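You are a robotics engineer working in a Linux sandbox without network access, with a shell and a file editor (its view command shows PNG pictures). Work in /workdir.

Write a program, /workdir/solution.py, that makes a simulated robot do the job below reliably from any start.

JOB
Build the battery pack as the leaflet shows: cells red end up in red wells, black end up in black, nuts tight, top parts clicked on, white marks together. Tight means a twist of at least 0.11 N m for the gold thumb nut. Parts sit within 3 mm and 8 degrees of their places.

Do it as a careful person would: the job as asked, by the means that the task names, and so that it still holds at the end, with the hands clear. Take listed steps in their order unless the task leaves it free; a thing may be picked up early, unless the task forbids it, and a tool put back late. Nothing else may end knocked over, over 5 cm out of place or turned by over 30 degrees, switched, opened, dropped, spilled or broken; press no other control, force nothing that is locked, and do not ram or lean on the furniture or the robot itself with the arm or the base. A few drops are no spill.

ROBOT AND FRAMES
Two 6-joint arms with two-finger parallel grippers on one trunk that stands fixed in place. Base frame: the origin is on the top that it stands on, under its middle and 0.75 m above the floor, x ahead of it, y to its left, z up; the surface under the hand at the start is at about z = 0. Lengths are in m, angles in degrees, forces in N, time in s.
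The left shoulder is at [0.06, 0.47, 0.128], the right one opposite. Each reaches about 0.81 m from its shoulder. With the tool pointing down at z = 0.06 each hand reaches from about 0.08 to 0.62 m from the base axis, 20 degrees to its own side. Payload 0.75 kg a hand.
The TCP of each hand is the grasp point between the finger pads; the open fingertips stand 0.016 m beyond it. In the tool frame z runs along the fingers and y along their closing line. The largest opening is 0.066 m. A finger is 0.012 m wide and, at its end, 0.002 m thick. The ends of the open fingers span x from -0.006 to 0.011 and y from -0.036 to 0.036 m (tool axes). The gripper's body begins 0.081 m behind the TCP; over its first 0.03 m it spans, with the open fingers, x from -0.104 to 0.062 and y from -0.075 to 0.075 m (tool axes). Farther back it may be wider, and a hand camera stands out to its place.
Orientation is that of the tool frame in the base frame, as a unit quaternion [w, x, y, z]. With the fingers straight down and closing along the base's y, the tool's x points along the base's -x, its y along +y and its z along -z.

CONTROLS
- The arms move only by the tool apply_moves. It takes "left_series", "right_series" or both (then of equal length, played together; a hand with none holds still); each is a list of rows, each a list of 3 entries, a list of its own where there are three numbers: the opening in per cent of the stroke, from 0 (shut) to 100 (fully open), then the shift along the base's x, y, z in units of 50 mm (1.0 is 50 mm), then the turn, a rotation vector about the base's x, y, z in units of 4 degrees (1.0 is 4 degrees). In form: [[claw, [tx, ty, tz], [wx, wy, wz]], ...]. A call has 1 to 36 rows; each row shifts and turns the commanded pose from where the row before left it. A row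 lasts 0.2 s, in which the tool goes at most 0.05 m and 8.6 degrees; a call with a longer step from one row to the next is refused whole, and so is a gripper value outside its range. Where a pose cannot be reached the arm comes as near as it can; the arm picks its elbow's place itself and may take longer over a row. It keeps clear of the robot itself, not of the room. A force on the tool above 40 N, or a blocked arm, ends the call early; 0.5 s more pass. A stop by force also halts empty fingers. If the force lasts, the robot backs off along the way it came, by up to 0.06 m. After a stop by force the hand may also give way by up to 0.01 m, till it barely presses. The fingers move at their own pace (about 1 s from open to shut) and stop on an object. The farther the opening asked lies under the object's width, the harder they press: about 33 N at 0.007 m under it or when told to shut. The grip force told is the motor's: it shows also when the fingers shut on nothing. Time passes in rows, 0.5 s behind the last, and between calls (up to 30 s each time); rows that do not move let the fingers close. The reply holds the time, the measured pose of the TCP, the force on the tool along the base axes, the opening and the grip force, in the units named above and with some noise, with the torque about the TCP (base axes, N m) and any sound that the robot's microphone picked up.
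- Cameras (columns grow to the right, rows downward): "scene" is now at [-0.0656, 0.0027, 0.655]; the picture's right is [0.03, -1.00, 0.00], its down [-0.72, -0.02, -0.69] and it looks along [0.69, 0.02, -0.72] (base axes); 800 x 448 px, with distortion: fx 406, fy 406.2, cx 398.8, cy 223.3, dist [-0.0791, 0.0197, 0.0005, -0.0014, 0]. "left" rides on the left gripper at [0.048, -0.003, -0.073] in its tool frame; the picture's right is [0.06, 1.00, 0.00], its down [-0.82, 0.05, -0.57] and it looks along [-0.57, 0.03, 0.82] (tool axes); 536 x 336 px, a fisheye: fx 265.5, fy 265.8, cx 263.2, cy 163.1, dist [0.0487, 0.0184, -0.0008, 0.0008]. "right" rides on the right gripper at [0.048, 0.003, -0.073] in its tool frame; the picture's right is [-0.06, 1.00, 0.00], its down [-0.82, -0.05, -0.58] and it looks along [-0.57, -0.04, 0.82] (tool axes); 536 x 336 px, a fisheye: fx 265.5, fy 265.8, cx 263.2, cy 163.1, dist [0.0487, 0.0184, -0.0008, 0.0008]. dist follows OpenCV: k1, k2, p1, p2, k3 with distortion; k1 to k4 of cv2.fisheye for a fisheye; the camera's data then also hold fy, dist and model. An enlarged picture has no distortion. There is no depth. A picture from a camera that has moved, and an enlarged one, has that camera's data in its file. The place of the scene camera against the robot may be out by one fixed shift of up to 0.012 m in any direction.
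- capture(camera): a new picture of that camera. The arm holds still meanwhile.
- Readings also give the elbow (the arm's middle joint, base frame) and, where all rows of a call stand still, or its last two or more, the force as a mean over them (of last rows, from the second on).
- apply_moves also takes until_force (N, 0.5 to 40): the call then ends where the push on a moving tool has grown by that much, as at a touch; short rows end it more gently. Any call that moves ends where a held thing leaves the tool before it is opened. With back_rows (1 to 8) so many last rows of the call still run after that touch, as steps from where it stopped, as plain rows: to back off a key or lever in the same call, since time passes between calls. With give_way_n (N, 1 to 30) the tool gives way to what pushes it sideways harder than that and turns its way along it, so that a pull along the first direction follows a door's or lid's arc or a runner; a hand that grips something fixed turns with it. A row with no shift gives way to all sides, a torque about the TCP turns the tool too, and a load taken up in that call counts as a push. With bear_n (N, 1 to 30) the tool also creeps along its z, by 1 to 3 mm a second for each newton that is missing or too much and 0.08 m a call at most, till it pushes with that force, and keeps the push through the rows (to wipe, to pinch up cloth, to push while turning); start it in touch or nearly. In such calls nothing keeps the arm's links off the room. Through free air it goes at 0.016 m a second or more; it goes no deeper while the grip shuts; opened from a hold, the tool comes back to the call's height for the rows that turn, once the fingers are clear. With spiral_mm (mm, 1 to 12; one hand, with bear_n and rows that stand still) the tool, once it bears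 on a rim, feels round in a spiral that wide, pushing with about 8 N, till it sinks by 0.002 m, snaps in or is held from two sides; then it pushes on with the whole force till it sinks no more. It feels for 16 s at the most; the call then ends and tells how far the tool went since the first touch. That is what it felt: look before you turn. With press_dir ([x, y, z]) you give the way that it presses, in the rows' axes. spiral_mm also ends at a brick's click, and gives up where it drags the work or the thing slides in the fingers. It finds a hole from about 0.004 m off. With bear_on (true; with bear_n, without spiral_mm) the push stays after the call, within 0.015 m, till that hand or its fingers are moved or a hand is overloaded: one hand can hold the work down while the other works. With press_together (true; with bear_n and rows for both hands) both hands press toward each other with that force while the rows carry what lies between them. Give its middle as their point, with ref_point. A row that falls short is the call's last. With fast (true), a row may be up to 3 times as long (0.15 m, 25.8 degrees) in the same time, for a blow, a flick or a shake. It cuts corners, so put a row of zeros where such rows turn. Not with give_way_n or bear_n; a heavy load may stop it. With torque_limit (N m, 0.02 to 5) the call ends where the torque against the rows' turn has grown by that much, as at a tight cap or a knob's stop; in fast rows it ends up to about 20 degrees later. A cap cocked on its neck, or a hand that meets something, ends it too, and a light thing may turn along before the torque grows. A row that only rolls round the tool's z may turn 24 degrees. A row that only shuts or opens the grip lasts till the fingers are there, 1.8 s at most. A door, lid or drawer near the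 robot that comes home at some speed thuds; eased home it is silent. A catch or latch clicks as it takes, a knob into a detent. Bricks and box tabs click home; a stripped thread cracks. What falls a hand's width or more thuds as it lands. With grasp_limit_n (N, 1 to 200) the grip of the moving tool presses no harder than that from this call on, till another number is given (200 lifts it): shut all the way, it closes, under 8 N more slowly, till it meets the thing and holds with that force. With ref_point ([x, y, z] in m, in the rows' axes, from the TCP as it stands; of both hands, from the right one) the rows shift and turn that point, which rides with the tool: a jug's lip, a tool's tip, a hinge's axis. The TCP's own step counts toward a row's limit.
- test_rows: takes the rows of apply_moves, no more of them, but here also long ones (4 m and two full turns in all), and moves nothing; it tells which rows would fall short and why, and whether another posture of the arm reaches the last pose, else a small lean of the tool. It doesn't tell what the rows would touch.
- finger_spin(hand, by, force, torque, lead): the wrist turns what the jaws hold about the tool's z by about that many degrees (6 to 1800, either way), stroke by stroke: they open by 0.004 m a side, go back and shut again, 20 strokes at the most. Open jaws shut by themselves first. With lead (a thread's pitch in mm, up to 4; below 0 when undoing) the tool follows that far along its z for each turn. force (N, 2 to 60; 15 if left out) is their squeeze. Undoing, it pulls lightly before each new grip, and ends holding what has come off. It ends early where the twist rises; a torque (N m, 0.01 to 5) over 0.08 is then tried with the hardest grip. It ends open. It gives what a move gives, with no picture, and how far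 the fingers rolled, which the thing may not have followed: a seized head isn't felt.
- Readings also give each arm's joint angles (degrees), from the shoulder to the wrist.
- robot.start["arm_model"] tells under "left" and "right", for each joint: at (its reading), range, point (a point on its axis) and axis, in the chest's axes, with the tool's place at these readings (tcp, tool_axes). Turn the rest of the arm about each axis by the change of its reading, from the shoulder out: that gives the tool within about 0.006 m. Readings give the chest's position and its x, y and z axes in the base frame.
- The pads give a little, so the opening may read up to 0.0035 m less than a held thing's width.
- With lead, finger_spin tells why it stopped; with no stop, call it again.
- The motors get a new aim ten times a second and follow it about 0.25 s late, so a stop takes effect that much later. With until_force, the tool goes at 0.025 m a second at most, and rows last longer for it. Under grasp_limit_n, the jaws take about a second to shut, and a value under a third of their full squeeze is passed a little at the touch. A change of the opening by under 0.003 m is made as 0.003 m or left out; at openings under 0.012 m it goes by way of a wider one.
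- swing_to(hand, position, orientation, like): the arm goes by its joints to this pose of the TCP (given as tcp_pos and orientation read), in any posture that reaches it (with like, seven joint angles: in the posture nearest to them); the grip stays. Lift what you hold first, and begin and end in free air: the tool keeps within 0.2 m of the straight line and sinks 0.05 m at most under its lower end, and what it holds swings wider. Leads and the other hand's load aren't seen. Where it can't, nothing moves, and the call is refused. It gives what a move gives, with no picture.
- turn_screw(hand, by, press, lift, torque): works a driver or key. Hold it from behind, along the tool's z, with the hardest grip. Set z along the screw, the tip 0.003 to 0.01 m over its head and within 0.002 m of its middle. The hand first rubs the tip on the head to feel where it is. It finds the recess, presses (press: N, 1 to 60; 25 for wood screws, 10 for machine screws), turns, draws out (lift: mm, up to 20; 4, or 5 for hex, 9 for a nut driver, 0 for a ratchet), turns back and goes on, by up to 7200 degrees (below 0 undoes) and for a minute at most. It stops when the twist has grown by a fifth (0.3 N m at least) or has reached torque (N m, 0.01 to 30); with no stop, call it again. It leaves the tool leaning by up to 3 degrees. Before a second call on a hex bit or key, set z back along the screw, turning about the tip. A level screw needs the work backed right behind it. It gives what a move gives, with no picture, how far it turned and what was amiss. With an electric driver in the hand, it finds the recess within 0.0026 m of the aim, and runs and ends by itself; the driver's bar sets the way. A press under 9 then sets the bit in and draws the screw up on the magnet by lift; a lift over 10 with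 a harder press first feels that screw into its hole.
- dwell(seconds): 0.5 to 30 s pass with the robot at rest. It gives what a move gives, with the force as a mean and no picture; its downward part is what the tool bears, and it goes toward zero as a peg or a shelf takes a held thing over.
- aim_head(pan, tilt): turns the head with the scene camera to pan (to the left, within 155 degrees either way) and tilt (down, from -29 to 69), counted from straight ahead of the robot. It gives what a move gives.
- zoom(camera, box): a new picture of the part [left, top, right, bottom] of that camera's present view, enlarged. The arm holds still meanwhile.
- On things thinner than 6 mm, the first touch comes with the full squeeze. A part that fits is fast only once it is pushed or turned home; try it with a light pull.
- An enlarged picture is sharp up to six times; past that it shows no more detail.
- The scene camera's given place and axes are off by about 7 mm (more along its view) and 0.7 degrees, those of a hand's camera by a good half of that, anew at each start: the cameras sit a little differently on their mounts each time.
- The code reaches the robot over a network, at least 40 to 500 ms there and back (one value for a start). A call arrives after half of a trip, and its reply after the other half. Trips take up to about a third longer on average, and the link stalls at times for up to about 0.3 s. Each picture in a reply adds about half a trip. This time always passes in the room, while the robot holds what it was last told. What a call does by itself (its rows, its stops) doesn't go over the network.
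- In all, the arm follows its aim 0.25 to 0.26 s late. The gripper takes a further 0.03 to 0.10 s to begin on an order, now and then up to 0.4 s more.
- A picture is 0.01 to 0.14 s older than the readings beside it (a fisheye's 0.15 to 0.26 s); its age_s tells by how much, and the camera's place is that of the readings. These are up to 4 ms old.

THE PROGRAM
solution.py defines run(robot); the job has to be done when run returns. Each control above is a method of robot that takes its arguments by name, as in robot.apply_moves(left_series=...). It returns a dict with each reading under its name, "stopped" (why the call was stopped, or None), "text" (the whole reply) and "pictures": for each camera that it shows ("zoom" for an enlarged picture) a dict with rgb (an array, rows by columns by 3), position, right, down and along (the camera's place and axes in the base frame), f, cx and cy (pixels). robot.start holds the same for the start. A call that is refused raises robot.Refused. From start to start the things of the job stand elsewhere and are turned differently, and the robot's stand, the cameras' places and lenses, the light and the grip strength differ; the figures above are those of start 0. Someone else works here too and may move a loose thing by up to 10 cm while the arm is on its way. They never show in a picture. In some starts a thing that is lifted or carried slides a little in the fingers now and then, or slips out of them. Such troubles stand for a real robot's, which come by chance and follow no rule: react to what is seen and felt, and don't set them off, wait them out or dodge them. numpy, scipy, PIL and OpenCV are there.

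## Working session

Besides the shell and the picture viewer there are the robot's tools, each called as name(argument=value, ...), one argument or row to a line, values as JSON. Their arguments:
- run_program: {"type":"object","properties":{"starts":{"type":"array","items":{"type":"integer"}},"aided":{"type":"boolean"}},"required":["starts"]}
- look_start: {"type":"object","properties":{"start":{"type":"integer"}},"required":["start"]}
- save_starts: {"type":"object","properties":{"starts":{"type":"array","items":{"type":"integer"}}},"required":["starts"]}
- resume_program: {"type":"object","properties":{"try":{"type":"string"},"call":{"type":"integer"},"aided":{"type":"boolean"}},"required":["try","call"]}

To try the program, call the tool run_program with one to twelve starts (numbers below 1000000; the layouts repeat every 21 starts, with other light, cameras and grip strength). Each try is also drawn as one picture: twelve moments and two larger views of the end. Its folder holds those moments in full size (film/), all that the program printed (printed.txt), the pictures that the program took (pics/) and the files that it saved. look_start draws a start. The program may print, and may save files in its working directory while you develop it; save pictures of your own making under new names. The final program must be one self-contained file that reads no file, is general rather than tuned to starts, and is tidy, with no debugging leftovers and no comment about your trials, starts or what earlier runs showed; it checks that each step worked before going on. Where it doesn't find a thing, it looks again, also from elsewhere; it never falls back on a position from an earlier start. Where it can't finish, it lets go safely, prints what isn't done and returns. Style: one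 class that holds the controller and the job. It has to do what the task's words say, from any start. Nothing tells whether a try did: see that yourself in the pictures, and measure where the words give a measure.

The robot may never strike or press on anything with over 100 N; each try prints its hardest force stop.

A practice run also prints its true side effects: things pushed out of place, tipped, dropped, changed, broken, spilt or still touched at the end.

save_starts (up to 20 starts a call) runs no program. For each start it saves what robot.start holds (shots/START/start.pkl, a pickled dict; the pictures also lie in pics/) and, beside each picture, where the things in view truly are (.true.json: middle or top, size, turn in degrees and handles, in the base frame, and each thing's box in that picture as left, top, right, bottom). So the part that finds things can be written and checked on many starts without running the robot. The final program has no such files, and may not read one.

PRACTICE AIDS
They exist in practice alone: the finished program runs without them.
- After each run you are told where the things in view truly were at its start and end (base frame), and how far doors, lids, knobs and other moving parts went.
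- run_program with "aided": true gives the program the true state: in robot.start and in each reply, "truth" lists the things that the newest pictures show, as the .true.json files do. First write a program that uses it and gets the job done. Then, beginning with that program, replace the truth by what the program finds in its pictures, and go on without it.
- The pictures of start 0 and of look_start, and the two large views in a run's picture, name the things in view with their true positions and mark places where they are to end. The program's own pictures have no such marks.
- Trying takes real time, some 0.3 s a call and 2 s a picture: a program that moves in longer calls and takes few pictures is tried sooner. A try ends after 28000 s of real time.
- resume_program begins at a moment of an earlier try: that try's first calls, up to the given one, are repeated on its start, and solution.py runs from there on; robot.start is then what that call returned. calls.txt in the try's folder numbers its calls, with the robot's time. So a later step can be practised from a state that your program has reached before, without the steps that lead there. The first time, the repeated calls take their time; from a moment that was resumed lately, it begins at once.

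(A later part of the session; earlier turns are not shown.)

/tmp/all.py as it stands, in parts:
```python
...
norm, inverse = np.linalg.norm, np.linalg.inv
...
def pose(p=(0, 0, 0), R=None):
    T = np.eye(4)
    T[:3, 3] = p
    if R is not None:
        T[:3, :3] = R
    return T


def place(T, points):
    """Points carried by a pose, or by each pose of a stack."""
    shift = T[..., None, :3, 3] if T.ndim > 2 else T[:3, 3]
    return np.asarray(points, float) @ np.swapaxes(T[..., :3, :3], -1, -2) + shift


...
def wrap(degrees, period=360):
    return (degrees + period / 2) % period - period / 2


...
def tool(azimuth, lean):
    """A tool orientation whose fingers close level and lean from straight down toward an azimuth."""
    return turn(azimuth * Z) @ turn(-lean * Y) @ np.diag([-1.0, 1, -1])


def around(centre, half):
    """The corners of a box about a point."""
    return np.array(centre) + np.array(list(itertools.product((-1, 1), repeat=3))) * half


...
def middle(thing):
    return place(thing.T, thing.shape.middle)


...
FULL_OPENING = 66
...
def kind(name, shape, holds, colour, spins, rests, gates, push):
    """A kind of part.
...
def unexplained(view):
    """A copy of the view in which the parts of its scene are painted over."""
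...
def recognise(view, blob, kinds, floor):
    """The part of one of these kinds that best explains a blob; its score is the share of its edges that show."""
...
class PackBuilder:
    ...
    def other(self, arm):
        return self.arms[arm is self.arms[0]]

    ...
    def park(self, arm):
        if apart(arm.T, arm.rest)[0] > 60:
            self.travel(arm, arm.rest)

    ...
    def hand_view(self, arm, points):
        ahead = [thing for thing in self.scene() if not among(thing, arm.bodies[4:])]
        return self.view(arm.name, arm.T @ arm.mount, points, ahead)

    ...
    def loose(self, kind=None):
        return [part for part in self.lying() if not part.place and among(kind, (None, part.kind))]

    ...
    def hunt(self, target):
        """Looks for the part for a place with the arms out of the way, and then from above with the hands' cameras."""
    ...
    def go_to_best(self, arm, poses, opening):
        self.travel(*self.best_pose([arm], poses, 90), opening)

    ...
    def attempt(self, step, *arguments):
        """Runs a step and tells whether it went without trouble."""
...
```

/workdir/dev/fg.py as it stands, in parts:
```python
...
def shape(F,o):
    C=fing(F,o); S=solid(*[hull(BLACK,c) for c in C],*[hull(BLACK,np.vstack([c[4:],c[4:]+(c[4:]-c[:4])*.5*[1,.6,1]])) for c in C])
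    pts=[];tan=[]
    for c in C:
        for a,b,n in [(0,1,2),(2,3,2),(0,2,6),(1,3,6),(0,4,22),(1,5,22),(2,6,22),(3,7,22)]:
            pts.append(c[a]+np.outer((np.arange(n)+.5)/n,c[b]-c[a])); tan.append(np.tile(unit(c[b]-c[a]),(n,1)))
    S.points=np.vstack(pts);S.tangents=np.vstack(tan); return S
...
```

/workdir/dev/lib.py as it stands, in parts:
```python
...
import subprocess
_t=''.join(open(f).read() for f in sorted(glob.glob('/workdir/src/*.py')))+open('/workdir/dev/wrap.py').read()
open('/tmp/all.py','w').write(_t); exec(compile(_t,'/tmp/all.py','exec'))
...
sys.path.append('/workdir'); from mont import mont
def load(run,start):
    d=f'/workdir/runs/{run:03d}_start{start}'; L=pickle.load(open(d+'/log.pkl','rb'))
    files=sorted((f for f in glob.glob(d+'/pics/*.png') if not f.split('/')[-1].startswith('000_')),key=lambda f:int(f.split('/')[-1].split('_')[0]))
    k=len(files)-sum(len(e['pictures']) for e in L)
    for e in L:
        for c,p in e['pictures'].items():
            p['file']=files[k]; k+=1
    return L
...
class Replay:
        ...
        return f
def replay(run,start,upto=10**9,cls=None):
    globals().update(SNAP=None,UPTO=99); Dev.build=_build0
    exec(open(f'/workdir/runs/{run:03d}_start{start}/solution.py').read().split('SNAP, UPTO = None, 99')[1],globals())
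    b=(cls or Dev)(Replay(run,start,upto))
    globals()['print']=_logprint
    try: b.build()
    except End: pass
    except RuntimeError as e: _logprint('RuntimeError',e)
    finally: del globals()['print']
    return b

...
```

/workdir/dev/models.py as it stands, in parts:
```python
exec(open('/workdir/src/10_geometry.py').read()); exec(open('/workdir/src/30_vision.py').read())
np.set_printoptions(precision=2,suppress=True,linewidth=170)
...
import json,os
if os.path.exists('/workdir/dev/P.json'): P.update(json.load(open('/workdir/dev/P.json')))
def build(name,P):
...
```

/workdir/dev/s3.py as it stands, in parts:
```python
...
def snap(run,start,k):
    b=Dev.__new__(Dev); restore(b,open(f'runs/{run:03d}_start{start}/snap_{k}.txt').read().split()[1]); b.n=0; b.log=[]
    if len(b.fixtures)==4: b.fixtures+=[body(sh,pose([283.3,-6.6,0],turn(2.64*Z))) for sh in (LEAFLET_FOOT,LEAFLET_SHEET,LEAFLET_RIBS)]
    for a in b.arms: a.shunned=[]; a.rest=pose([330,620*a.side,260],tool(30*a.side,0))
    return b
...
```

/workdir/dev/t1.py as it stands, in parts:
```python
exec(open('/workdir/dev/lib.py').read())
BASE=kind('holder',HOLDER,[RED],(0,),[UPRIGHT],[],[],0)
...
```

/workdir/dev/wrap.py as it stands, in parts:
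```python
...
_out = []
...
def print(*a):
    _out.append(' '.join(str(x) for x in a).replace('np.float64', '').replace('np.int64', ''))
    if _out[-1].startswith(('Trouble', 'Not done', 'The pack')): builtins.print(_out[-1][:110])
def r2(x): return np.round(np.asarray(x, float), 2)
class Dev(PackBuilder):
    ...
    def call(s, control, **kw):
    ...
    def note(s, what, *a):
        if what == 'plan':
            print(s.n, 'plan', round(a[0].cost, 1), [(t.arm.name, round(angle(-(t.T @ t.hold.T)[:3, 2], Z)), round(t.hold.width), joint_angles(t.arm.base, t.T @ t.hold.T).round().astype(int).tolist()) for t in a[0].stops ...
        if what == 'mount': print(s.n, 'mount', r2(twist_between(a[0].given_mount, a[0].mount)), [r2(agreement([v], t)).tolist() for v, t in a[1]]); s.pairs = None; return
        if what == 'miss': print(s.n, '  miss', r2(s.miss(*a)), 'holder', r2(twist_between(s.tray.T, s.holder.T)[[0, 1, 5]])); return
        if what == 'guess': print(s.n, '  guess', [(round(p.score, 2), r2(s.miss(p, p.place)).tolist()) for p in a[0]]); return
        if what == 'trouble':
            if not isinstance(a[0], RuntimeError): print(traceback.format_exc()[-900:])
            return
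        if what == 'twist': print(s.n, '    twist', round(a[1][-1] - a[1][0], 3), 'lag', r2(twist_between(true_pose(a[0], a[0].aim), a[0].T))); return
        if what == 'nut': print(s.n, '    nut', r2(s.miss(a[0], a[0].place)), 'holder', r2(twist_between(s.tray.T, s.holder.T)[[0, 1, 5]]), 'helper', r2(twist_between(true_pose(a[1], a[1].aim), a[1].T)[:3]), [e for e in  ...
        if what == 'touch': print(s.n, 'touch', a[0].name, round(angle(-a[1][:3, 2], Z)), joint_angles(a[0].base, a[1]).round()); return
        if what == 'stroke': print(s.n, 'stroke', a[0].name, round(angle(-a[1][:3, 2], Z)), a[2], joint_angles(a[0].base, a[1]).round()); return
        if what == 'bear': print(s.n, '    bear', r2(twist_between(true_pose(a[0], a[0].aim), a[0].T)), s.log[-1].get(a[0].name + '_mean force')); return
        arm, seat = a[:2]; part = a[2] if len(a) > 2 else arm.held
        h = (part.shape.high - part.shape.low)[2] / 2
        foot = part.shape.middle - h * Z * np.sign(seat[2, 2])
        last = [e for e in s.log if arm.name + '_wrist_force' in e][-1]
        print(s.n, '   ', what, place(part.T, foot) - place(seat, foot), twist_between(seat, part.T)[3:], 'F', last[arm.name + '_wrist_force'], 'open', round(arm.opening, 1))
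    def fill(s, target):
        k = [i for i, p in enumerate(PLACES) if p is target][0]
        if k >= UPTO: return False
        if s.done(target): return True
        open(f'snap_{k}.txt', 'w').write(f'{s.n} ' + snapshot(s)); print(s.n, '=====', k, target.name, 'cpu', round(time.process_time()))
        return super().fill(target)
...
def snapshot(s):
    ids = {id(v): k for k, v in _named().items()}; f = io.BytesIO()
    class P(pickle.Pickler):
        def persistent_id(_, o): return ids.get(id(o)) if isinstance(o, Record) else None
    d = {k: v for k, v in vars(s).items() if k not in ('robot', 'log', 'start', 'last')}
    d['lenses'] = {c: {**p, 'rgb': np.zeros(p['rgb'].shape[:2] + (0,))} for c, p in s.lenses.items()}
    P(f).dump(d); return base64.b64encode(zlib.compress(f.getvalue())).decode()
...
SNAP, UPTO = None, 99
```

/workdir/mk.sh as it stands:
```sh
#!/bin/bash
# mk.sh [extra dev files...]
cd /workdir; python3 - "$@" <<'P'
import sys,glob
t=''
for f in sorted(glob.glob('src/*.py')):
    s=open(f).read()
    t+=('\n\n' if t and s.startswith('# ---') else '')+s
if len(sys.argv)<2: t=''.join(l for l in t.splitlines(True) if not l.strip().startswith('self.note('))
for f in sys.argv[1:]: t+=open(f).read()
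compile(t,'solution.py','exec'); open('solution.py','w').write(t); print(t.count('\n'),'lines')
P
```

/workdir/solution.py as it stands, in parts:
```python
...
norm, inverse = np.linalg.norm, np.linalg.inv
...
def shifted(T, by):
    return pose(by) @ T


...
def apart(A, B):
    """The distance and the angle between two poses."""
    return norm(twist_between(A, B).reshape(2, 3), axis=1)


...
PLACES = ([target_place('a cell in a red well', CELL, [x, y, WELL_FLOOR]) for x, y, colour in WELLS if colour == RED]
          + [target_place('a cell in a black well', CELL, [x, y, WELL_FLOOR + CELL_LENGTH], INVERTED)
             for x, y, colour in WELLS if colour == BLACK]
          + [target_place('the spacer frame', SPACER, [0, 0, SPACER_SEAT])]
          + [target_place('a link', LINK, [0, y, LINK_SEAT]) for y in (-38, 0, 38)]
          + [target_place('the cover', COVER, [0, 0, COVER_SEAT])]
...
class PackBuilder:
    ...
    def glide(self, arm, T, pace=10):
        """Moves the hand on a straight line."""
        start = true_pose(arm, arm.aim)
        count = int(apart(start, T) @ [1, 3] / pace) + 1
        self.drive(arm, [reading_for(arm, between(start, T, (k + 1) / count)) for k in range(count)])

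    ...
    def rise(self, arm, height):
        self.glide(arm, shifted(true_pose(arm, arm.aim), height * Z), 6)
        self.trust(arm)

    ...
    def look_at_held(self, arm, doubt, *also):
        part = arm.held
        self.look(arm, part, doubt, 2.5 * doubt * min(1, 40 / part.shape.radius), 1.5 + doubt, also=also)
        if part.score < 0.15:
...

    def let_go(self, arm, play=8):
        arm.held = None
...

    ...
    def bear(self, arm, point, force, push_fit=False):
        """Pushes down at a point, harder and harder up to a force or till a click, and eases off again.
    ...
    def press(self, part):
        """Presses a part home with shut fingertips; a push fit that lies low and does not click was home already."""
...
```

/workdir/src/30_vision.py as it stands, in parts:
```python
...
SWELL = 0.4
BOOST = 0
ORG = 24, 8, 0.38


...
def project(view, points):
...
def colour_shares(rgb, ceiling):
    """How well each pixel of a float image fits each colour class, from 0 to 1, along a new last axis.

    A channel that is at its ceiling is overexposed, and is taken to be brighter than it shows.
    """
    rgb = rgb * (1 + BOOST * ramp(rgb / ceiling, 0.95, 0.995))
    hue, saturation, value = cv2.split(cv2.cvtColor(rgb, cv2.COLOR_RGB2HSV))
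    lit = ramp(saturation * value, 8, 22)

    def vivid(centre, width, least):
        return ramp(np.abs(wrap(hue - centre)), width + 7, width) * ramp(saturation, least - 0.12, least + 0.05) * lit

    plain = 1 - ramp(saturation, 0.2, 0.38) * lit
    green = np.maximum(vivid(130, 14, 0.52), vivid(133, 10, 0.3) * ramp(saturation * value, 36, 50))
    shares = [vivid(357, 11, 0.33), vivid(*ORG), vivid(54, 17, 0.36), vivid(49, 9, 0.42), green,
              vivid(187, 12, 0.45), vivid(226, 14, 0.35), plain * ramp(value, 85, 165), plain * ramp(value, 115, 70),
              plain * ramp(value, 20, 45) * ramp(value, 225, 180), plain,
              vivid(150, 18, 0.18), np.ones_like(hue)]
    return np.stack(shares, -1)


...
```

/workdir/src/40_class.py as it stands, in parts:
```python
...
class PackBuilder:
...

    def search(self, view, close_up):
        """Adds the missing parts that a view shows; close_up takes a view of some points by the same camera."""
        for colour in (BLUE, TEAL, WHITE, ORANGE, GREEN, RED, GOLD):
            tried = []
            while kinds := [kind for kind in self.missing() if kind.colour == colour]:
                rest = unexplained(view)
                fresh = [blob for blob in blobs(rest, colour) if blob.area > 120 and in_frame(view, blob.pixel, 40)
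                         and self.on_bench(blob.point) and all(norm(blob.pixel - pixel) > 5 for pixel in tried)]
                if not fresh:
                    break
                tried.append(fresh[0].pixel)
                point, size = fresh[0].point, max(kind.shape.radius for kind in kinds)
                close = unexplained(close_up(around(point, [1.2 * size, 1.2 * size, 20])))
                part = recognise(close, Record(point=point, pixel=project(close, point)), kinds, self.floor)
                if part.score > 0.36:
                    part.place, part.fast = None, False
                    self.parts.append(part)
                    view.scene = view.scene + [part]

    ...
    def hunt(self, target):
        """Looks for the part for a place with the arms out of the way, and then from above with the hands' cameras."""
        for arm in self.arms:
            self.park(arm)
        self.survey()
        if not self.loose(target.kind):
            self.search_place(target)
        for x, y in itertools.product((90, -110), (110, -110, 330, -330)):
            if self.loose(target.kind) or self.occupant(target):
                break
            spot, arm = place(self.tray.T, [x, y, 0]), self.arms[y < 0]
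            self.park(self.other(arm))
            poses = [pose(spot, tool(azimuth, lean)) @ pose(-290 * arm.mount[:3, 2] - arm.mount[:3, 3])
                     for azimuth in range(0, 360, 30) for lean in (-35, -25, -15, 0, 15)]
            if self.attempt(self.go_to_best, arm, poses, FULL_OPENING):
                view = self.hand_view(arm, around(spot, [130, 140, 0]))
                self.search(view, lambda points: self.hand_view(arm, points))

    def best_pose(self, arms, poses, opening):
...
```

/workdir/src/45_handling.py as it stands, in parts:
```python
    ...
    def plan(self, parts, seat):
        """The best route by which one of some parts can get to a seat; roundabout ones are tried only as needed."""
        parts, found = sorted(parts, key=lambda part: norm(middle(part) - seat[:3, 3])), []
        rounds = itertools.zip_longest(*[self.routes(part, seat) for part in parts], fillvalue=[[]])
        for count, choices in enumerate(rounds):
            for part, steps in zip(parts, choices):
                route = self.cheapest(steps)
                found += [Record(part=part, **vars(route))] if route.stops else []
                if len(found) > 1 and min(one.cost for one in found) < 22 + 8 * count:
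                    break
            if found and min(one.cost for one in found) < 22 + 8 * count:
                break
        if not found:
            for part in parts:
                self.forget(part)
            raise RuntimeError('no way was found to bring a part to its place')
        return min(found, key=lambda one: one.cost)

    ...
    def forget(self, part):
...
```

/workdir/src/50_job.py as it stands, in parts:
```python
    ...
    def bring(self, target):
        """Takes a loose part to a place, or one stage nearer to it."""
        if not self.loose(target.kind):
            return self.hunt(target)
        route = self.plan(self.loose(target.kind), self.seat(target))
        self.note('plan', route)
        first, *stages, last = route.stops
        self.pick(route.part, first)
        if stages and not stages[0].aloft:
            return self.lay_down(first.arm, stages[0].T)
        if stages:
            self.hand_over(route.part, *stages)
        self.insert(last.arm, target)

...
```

View /workdir/v/a.png

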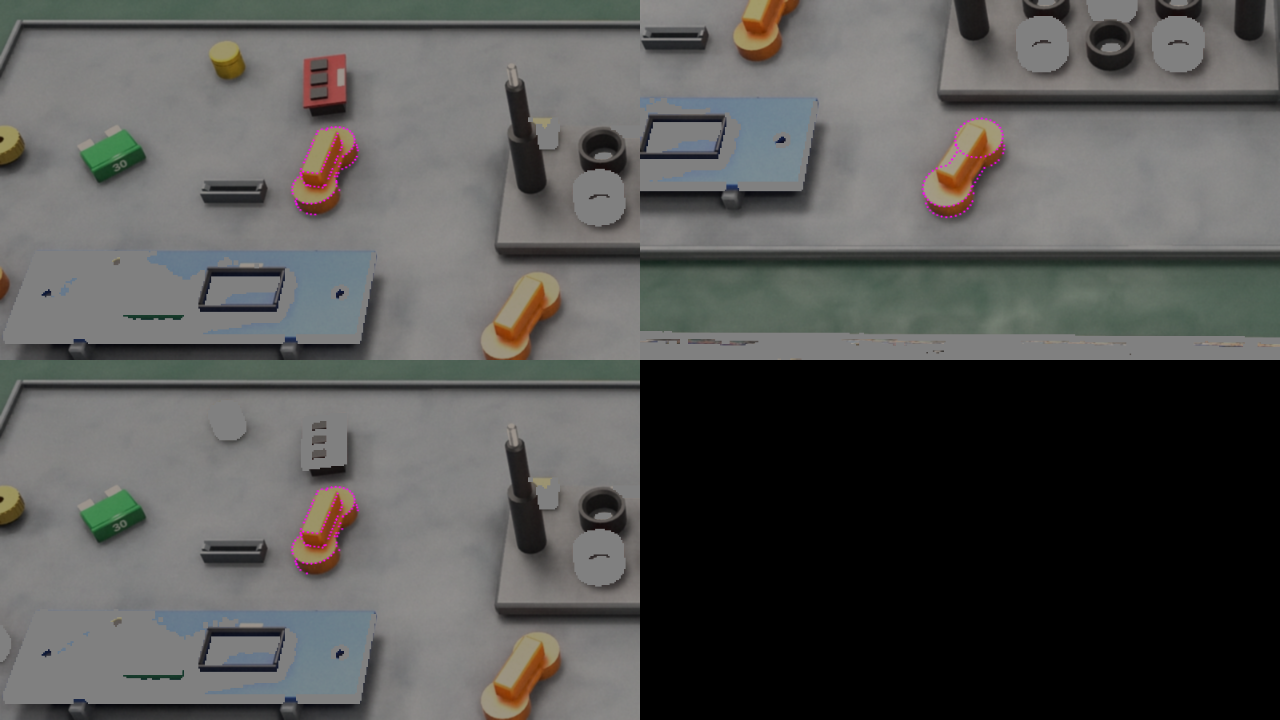

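```bash
cd /workdir; export OMP_NUM_THREADS=1 OPENBLAS_NUM_THREADS=1; python3 - <<'E'
import sys; sys.path.append('/workdir/dev'); from ed import sub
sub('30_vision','''BOOST = 0
ORG = 24, 8, 0.38
''','')
sub('30_vision','vivid(*ORG)','vivid(27, 11, 0.35)')
sub('30_vision','1 + BOOST *','1 + 0.2 *')
sub('40_class','''    def search(self, view, close_up):
        """Adds the missing parts that a view shows; close_up takes a view of some points by the same camera."""
''','''    def identify(self, point, kinds, close_up):
        """The loose part of one of these kinds that fits best at a point; close_up takes a view of some points."""
        size = 1.2 * max(kind.shape.radius for kind in kinds)
        close = unexplained(close_up(around(point, [size, size, 20])))
        part = recognise(close, Record(point=point, pixel=project(close, point)), kinds, self.floor)
        part.place, part.fast = None, False
        return part

    def search(self, view, close_up):
        """Adds the missing parts that a view shows, each after a close-up by the same camera."""
''')
sub('40_class','''                point, size = fresh[0].point, max(kind.shape.radius for kind in kinds)
                close = unexplained(close_up(around(point, [1.2 * size, 1.2 * size, 20])))
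                part = recognise(close, Record(point=point, pixel=project(close, point)), kinds, self.floor)
                if part.score > 0.36:
                    part.place, part.fast = None, False
''','''                part = self.identify(fresh[0].point, kinds, close_up)
                if part.score > 0.36:
''')
sub('40_class','''            spot, arm = place(self.tray.T, [x, y, 0]), self.arms[y < 0]
            self.park(self.other(arm))
            poses = [pose(spot, tool(azimuth, lean)) @ pose(-290 * arm.mount[:3, 2] - arm.mount[:3, 3])
                     for azimuth in range(0, 360, 30) for lean in (-35, -25, -15, 0, 15)]
            if self.attempt(self.go_to_best, arm, poses, FULL_OPENING):
                view = self.hand_view(arm, around(spot, [130, 140, 0]))
                self.search(view, lambda points: self.hand_view(arm, points))
''','''            self.attempt(self.search_from_above, place(self.tray.T, [x, y, 0]))

    def hover(self, spot):
        """Points the nearer hand's camera down at a spot; returns what takes its view of some points."""
        arm = min(self.arms, key=lambda one: norm(one.base - spot))
        self.park(self.other(arm))
        self.go_to_best(arm, [pose(spot, tool(azimuth, lean)) @ pose(-290 * arm.mount[:3, 2] - arm.mount[:3, 3])
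                              for azimuth in range(0, 360, 30) for lean in (-35, -25, -15, 0, 15)], FULL_OPENING)
        self.call('dwell', seconds=0.5)
        return lambda points: self.hand_view(arm, points)

    def search_from_above(self, spot):
        close_up = self.hover(spot)
        self.search(close_up(around(spot, [130, 140, 0])), close_up)

    def inspect(self, part):
        """Recognises a doubtful part afresh from above, and goes by whichever reading fits better."""
        close_up = self.hover(middle(part))
        self.forget(part)
        self.parts.append(max(part, self.identify(middle(part), [part.kind], close_up), key=lambda one: one.score))
        self.note('inspect', part, self.parts[-1])
''')
sub('45_handling','''            for part in parts:
                self.forget(part)
            raise RuntimeError('no way''','''            for part in parts:
                part.score = 0
            raise RuntimeError('no way''')
sub('50_job','''            return self.hunt(target)
''','''            return self.hunt(target)
        for part in self.loose(target.kind):
            if part.score < 0.5:
                self.attempt(self.inspect, part)
''')
E
python3 - <<'E'
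p='/workdir/dev/wrap.py'; t=open(p).read()
t=t.replace("        if what == 'trouble':","        if what == 'inspect': print(s.n, 'inspect', a[0].kind.name, [(round(p.score, 2), r2(middle(p)).tolist(), r2(p.T[:3, 2]).tolist()) for p in a]); return\n        if what == 'trouble':")
open(p,'w').write(t)
E
sed -n '/def plan/,/def way_for_held/p' src/45_handling.py; cat dev/snap.sh dev/few.py; grep -c "" dev/snap.py; grep -h "lay_down\|look" runs/034_start133/dev.txt | head -0
cat > /tmp/t11.py <<'E'
import glob,re
# score after lay-down looks: the look right before a tiles line that follows a relay plan
for f in sorted(glob.glob('/workdir/runs/03[14]_*/dev.txt')):
    L=open(f).read().split('\n'); out=[]
    for i,l in enumerate(L):
        if ' tiles ' in l and ' look ' in L[i-1]: out.append(re.search(r'\] ([a-z ]+ [0-9.]+) ',L[i-1])[1])
    print(f.split('/')[-2],out)
E
python3 /tmp/t11.py
```

```text
    def plan(self, parts, seat):
        """The best route by which one of some parts can get to a seat; roundabout ones are tried only as needed."""
        parts, found = sorted(parts, key=lambda part: norm(middle(part) - seat[:3, 3])), []
        rounds = itertools.zip_longest(*[self.routes(part, seat) for part in parts], fillvalue=[[]])
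        for count, choices in enumerate(rounds):
            for part, steps in zip(parts, choices):
                route = self.cheapest(steps)
                found += [Record(part=part, **vars(route))] if route.stops else []
                if len(found) > 1 and min(one.cost for one in found) < 22 + 8 * count:
                    break
            if found and min(one.cost for one in found) < 22 + 8 * count:
                break
        if not found:
            for part in parts:
                part.score = 0
            raise RuntimeError('no way was found to bring a part to its place')
        return min(found, key=lambda one: one.cost)

    def way_for_held(self, arm, choices, lift=35):
#!/bin/bash
# snap.sh run_dir k -> dev/snap.py
cd /workdir; python3 - "$@" <<'P'
import sys
n,t=open(f'runs/{sys.argv[1]}/snap_{sys.argv[2]}.txt').read().split()
open('dev/snap.py','w').write(f'SNAP = {t!r}\n'); print('call',n)
P
Dev.persist = lambda s, step, done, tries: PackBuilder.persist(s, step, done, 3)
UPTO = 15
1
031_start105 []
031_start106 ['cell 0.84', 'cover 0.7', 'cover 0.72']
031_start109 []
031_start110 ['module 0.68']
031_start111 ['cell 0.73']
031_start113 []
031_start115 []
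031_start118 []
031_start120 []
031_start121 []
031_start122 []
031_start123 ['link 0.82', 'module 0.88', 'fuse 0.73']
034_start128 []
034_start129 ['module 0.67']
034_start133 ['cell 0.87', 'cover 0.6', 'nut 0.72', 'module 0.77']
034_start135 ['module 0.59', 'fuse 0.62']
034_start137 ['cell 0.7', 'module 0.75']
034_start138 []
034_start140 ['fuse 0.16']
034_start142 []
034_start143 []
034_start144 ['link 0.83', 'module 0.79']
034_start145 ['fuse 0.69']
034_start146 []
```

```bash
cd /workdir; dev/snap.sh 034_start137 9; echo 'UPTO = 10' > dev/upto.py; ./mk.sh dev/wrap.py dev/snap.py dev/upto.py
```

```text
call 653
2234 lines
```

resume_program(
  try="034_start137",
  call=653,
)

```text
start 137: the program ran to its end; ended at 1154 s after 72 calls; force stops 0; side effects: none; picture: runs/035_start137/film.png
truly, at the start (base frame, m): pack cell middle [0.652, -0.087, 0.038], turned -45.0 degrees; pack cell middle [0.625, -0.195, 0.038], turned 90.0 degrees; pack cell middle [0.625, -0.25, 0.038], turned 90.0 degrees; pack cell middle [0.451, 0.112, 0.038], turned 171.0 degrees; pack cell middle [0.565, -0.195, 0.038], turned 90.0 degrees; pack cell middle [0.565, -0.25, 0.038], turned 90.0 degrees; cell spacer frame middle [0.465, -0.22, 0.022], turned 90.0 degrees; cell link middle [0.438, 0.05, 0.016], turned 2.0 degrees; cell link middle [0.68, 0.143, 0.015], turned -106.0 degrees; cell link middle [0.612, 0.333, 0.016], turned 117.0 degrees; pack cover middle [0.46, 0.28, 0.025], turned 90.0 degrees; gold thumb nut middle [0.624, -0.329, 0.012], turned 18.0 degrees; gold thumb nut middle [0.547, 0.425, 0.012], turned -85.0 degrees; balance module middle [0.699, 0.408, 0.006], turned -87.0 degrees; green plug-in fuse middle [0.503, 0.395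, 0.01], turned 14.0 degrees; yellow dust cap middle [0.547, 0.389, 0.013], turned 73.0 degrees
truly, at the end (base frame, m): pack cell middle [0.56, 0.068, 0.05], turned 4.0 degrees; pack cell middle [0.525, -0.007, 0.05], turned 74.0 degrees; pack cell middle [0.526, 0.03, 0.05], turned 178.0 degrees; pack cell middle [0.558, 0.03, 0.05], turned -145.0 degrees; pack cell middle [0.526, 0.069, 0.05], turned 57.0 degrees; pack cell middle [0.558, -0.008, 0.05], turned 90.0 degrees; cell spacer frame middle [0.542, 0.031, 0.066], turned 89.0 degrees; cell link middle [0.543, 0.069, 0.087], turned 89.0 degrees; cell link middle [0.542, 0.03, 0.087], turned -90.0 degrees; cell link middle [0.542, -0.008, 0.087], turned 89.0 degrees; pack cover middle [0.46, 0.28, 0.025], turned 90.0 degrees; gold thumb nut middle [0.624, -0.329, 0.012], turned 17.0 degrees; gold thumb nut middle [0.547, 0.425, 0.012], turned -85.0 degrees; balance module middle [0.699, 0.408, 0.006], turned -87.0 degrees; green plug-in fuse middle [0.503, 0.396, 0.01], turned 14.0 degrees; yellow dust cap middle [0.547, 0.389, 0.013], turned 73.0 degrees
Not done: the cover, a thumb nut, a thumb nut, the balance module, the fuse, the dust cap.
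```

```bash
cd /workdir; cut -c1-220 runs/035_start137/dev.txt | head -30; ls runs | tail -3
```

```text
653 ===== 9 a link cpu 1
656  tiles H [  0.79 227.  ] cov:0.59/403 cel*:0.46/11 cel*:0.71/49 cel*:0.61/16 cel*:0.00/0 spa*:0.47/215 lin:0.47/58 lin*:0.00/4 cel*:0.54/11 nut:0.71/33 lin*:0.76/64 fus:0.00/0 mod:0.57/63 nut:0.00/0 cap:0.00/0 cel*:0
659 inspect link [((0.44), [431.85, 48.55, 15.4], [0.05, -0.01, -1.0]), ((0.9), [440.89, 49.46, 15.96], [-0.03, -0.0, 1.0])]
659 plan 10.4 [('left', 35, 12, [-39, 33, 88, -40, 41, -104]), ('left', 35, 12, [-49, 40, 60, 30, 58, 121])]
663   look l [-0.2  -0.18  0.27  0.09 -0.03 -0.05] link 0.86 [-1.09, -0.07, -0.22, -0.36, -0.02, -0.12] H [  0.67 207.  ] [-0.06  0.03 -0.08]
667   look l [ 0.05 -0.12 -0.13  0.   -0.03 -0.01] link 0.78 [0.06, -0.08, 0.14, -0.12, -0.37, 0.05] H [  0.68 201.  ] [-0.02 -0.02 -0.02]
677   look l [-0.19  0.88  0.38 -0.01  0.03 -0.17] link 0.42 [0.09, -0.01, -0.15, 0.8, 1.47, -0.02] H [  0.65 365.  ] [ 0.09 -0.11  0.06]
684   look l [-0.81  0.88 -0.53  0.01  0.36 -0.2 ] link 0.31 [-0.04, 0.06, -0.03, -0.34, -0.04, -0.3] H [  0.59 387.  ] [0.23 0.   0.1 ]
684     looked [ 1.02  1.41 11.91] [ 0.05  0.1  -0.02] F [1.5, -2.9, 3.3] open 10.8
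688     feel [ 1.11 -2.23  6.86] [-0.64  0.19 -0.11] F [1.2, -1.1, 3.7] open 10.8
689     feel [ 2.03 -1.53  6.09] [-0.25 -0.29 -0.23] F [-0.7, 1.7, 5.2] open 10.8
690     feel [ 1.98 -1.5   6.01] [-0.36 -0.4  -0.26] F [9.9, -10.6, 9.6] open 10.8
691     feel [ 1.88 -1.4   6.01] [-0.36 -0.4  -0.26] F [-0.6, 1.0, 4.7] open 10.8
692     feel [ 1.94 -1.18  6.09] [-0.46 -0.29  0.07] F [-0.2, 0.1, 5.5] open 10.8
693     feel [ 1.7  -1.02  5.97] [-0.35 -0.18  0.11] F [-6.7, 6.8, 3.0] open 10.8
694     feel [ 1.8  -1.19  5.96] [-0.43 -0.18 -0.04] F [3.7, -4.8, 6.8] open 10.8
695     feel [ 1.8  -1.19  5.96] [-0.43 -0.18 -0.04] F [4.3, -4.5, 7.4] open 10.8
696     feel [ 1.35 -0.9   5.89] [-0.43 -0.29 -0.04] F [-0.9, 0.7, 4.6] open 10.8
699   look l [ 0.43 -0.16  0.62 -0.27 -0.21 -0.06] link 0.49 [0.35, -0.74, -0.27, 3.96, 0.53, 2.47] H [  0.68 342.  ] [-0.33 -0.   -0.03]
699     looked [ 2.2  -0.34  6.94] [ 3.95 -1.05  0.15] F [-0.1, 0.4, 5.4] open 10.8
705   look l [ 0.41 -0.05  0.11 -0.07  0.06 -0.11] link 0.31 [-0.11, 0.08, 0.08, -0.18, -0.3, -0.07] H [  0.64 381.  ] [0.18 0.02 0.07]
705     looked [ 0.18  0.19 15.06] [-0.32  0.13 -0.52] F [13.0, -14.5, -1.0] open 10.8
709     feel [-0.16  0.67  5.98] [-0.81 -0.12 -0.43] F [12.6, -13.5, 0.5] open 10.8
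710     feel [0.59 0.8  4.96] [-1.09 -0.46  0.09] F [12.5, -14.3, 0.9] open 10.8
713   look l [-0.15  0.08 -0.01 -0.01  0.05 -0.08] link 0.38 [-0.02, -0.0, 0.01, 0.04, 0.02, -0.03] H [  0.67 381.  ] [-0.14  0.07 -0.04]
713     looked [0.42 0.89 5.13] [-1.09 -0.42  0.1 ] F [13.2, -14.0, -0.1] open 10.8
714     down [0.44 0.1  2.78] [-0.36 -0.18  0.09] F [-6.7, 8.9, -0.1] open 10.8
715     bear [ 0.76  1.15  2.47  0.21 -0.31 -0.22] [5.39, -5.69, 12.07]
716     bear [ 0.17  2.17  2.34  0.22  0.16 -0.24] [5.22, -5.59, 6.88]
717     pushed [0.14 1.24 1.8 ] [-0.2   0.06  0.01] F [6.0, -5.8, -1.2] open 10.8
034_start145
034_start146
035_start137
```

```bash
cd /workdir; export OMP_NUM_THREADS=1 OPENBLAS_NUM_THREADS=1; cat > dev/at.py <<'E'
# at.py run start k call : state of the run's own program right after the look that ends at this call -> dev/snap.py
import sys
run_,st,k,call=map(int,sys.argv[1:5]); d=f'/workdir/runs/{run_:03d}_start{st}'
exec(open(d+'/solution.py').read())
import builtins,os,glob,pickle; P=builtins.print
os.chdir('/tmp')
lib=open('/workdir/dev/lib.py').read()
exec(lib[lib.index('def load'):lib.index('def replay(')])
n,t=open(f'{d}/snap_{k}.txt').read().split()
R=Replay(run_,st,call); R.k=int(n); R.start={**R.start,'t':100}; SNAP=t; UPTO=99
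class D(Dev):
    def look(s,*a,**kw):
        v=super().look(*a,**kw)
        if s.n==call:
            open('/workdir/dev/snap.py','w').write(f'SNAP = {snapshot(s)!r}\n'); P('saved',_out[-1]); raise End
        return v
b=D(R); b.n=int(n)
try: b.fill(PLACES[k])
except End: P(b.n)
E
python3 dev/at.py 34 140 14 1251
python3 - <<'E'
import pickle
L=pickle.load(open('/workdir/runs/034_start140/log.pkl','rb'))
for n in range(1235,1257):
    e=L[n]
    if e['control']=='apply_moves': print(n+1,e['left_tcp_pos'],e['left_wrist_force'],e['left_moment'],e.get('heard'),len(e['args']['left_series']))
E
cat > dev/exp.py <<'E'
def _exp(s):
    arm = s.arms[0]; part = arm.held; target = PLACES[14]
    spin = min(part.kind.spins, key=lambda sp: apart(part.T, s.seat(target) @ sp)[1])
    seat = lambda: s.seat(target) @ spin
    aim = lambda h: shifted(seat(), h * Z) @ inverse(arm.grip)
    high = lambda: part.T[2, 3] - seat()[2, 3]
    clicks = s.clicks
    for k in range(2):
        s.glide(arm, aim(high() - 2), 3); s.note('glided', arm, seat())
        s.bear(arm, seat()[:3, 3], 26, push_fit=True); s.note('pushed', arm, seat())
        s.look_at_held(arm, 0.6, seat()); s.note('looked', arm, seat())
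        if s.clicks > clicks: return
    s.let_go(arm); s.rise(arm, 35); s.look(arm, part, 1, 3); s.note('miss', part, target)
    part.place = target; s.press(part)
Dev.build = _exp
E
./mk.sh dev/wrap.py dev/snap.py dev/exp.py
```

```text
saved 1251   look l [-0.04 -0.1   0.03  0.   -0.01 -0.03] fuse 0.63 [-0.21, -0.57, -0.42, 1.08, 1.04, -0.4] H [  0.63 226.  ] [ 0.1  -0.33  0.09]
1251
1236 [0.4186, 0.0481, 0.1435] [5.0, -13.9, -0.3] [0.09, 0.07, 0.26] None 3
1237 [0.4186, 0.0484, 0.1419] [3.2, -6.6, 6.5] [0.11, -0.36, 0.13] None 6
1238 [0.4186, 0.0486, 0.1416] [4.8, -10.9, 9.2] [0.06, -0.01, 0.28] None 5
1239 [0.4185, 0.0485, 0.1414] [-3.8, 10.7, 12.2] [-0.08, -0.21, -0.39] None 5
1240 [0.419, 0.049, 0.141] [1.4, -8.0, 7.5] [0.05, 0.02, 0.31] None 4
1241 [0.4188, 0.0489, 0.141] [-7.5, 13.2, 21.0] [-0.14, -0.3, -0.49] None 6
1242 [0.419, 0.049, 0.141] [1.9, -8.3, 18.0] [0.03, -0.19, 0.1] None 5
1243 [0.4187, 0.0486, 0.141] [-6.6, 13.5, 19.9] [-0.16, -0.3, -0.78] None 5
1244 [0.4194, 0.0491, 0.1406] [-0.5, -5.3, 18.2] [0.05, -0.01, 0.23] None 4
1245 [0.4192, 0.049, 0.1407] [-5.6, 13.9, 29.0] [-0.26, -0.15, -0.54] None 6
1246 [0.419, 0.0487, 0.1405] [1.5, -2.8, 0.2] [-0.13, 0.15, -0.09] None 6
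1247 [0.4191, 0.0487, 0.1404] [1.2, -2.6, 0.7] [-0.1, 0.13, -0.06] None 4
1248 [0.4191, 0.0487, 0.1404] [-8.4, 14.1, 8.6] [0.13, 0.15, -0.4] None 6
1252 [0.4187, 0.0495, 0.1492] [-1.9, 7.3, -9.6] [-0.12, 0.06, -0.18] None 5
1253 [0.4192, 0.0464, 0.1577] [1.6, 0.6, -5.7] [-0.2, 0.19, -0.14] None 2
1254 [0.4185, 0.0471, 0.1549] [5.4, -13.5, -1.3] [0.06, 0.08, 0.29] None 2
1255 [0.4179, 0.0485, 0.1519] [4.7, -13.0, -2.3] [0.12, 0.11, 0.26] None 2
2248 lines
```

resume_program(
  try="034_start140",
  call=1251,
)

```text
start 140: the program ran to its end; ended at 1933 s after 14 calls; force stops 2, the hardest at 47 N; side effects: bp fuse is still touched; picture: runs/036_start140/film.png
truly, at the start (base frame, m): pack cell middle [0.484, -0.091, 0.038], turned -162.0 degrees; pack cell middle [0.525, -0.195, 0.038], turned 90.0 degrees; pack cell middle [0.525, -0.25, 0.038], turned 90.0 degrees; pack cell middle [0.346, 0.07, 0.038], turned -160.0 degrees; pack cell middle [0.428, -0.219, 0.038], turned -62.0 degrees; pack cell middle [0.465, -0.25, 0.038], turned 90.0 degrees; cell spacer frame middle [0.365, -0.22, 0.022], turned 90.0 degrees; cell link middle [0.439, 0.178, 0.016], turned 24.0 degrees; cell link middle [0.541, 0.219, 0.016], turned 123.0 degrees; cell link middle [0.453, 0.412, 0.016], turned 26.0 degrees; pack cover middle [0.344, 0.289, 0.025], turned 110.0 degrees; gold thumb nut middle [0.569, -0.357, 0.012], turned 57.0 degrees; gold thumb nut middle [0.542, 0.433, 0.012], turned 7.0 degrees; balance module middle [0.549, -0.029, 0.011], turned -178.0 degrees; green plug-in fuse middle [0.538, 0.296, 0.01], turned -47.0 degrees; yellow dust cap middle [0.538, 0.36, 0.013], turned 68.0 degrees
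truly, at the end (base frame, m): pack cell middle [0.453, 0.029, 0.05], turned -175.0 degrees; pack cell middle [0.454, -0.009, 0.05], turned 78.0 degrees; pack cell middle [0.452, 0.067, 0.05], turned -29.0 degrees; cell spacer frame middle [0.437, 0.029, 0.066], turned 92.0 degrees; cell link middle [0.435, 0.067, 0.087], turned 91.0 degrees; cell link middle [0.438, -0.009, 0.087], turned 92.0 degrees; cell link middle [0.437, 0.029, 0.087], turned 92.0 degrees; pack cover middle [0.436, 0.027, 0.106], turned 92.0 degrees; gold thumb nut middle [0.44, -0.05, 0.111], turned 47.0 degrees; gold thumb nut middle [0.434, 0.106, 0.111], turned -48.0 degrees; balance module middle [0.437, 0.0, 0.11], turned 92.0 degrees; green plug-in fuse middle [0.424, 0.043, 0.119], turned 93.0 degrees; yellow dust cap middle [0.538, 0.359, 0.013], turned 68.0 degrees; cell holder middle [0.437, 0.028, 0.058], turned 92.0 degrees; battery kit tray middle [0.44, 0.029, 0.01], turned 90.0 degrees; battery pack leaflet middle [0.17, 0.103, 0.133], turned 89.0 degrees
```

```bash
cd /workdir; cut -c1-220 runs/036_start140/dev.txt | head -40
```

```text
1252     glided [-0.16 -0.97  4.68] [-0.54 -0.55 -0.39] F [-6.4, 14.4, 1.6] open 28.4
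1253     bear [-0.45 -0.71  1.89 -0.42 -0.8  -0.34] [-9.12, 14.56, 12.37]
1254     bear [-0.3  -1.82  1.84 -0.84 -0.56 -0.56] [0.62, -7.27, 8.27]
1255     bear [ 0.47 -0.32  2.    0.4  -0.59 -0.73] [-7.77, 15.49, 11.13]
1256     bear [-1.01 -0.18  1.84 -0.55 -0.54 -0.05] [-2.2, -3.55, 9.57]
1257     bear [-0.14 -0.99  1.8  -0.53 -0.71 -0.38] [-9.06, 17.79, 20.39]
1258     bear [ 0.15 -1.77  1.53 -1.27 -0.57 -0.93] [1.51, -5.02, 15.94]
1259     bear [ 1.34  0.44  1.18 -0.32 -0.62 -0.6 ] [-9.53, 18.32, 20.21]
1260     bear [-0.32  0.25  0.56 -1.05 -0.25  0.09] [-3.01, -1.29, 17.44]
1261 SOUND ['heard: snap']
1261     bear [ 0.69 -0.62 -2.87 -0.58 -0.28 -0.76] [-4.12, 6.1, 24.83]
1262     pushed [ 0.84 -1.25 -0.81] [-0.29 -0.76 -0.74] F [-2.9, 7.6, 8.0] open 28.6
1265   look l [ 0.   -0.13  0.06 -0.05  0.07 -0.08] fuse 0.64 [-0.17, -0.18, -0.27, 0.66, 0.35, 0.04] H [  0.68 217.  ] [ 0.4  -1.44  0.77]
1265     looked [ 0.5   0.1  -0.44] [-0.63 -0.31 -2.3 ] F [-3.1, 6.7, 8.5] open 28.6
calls 1265 cpu 3
```

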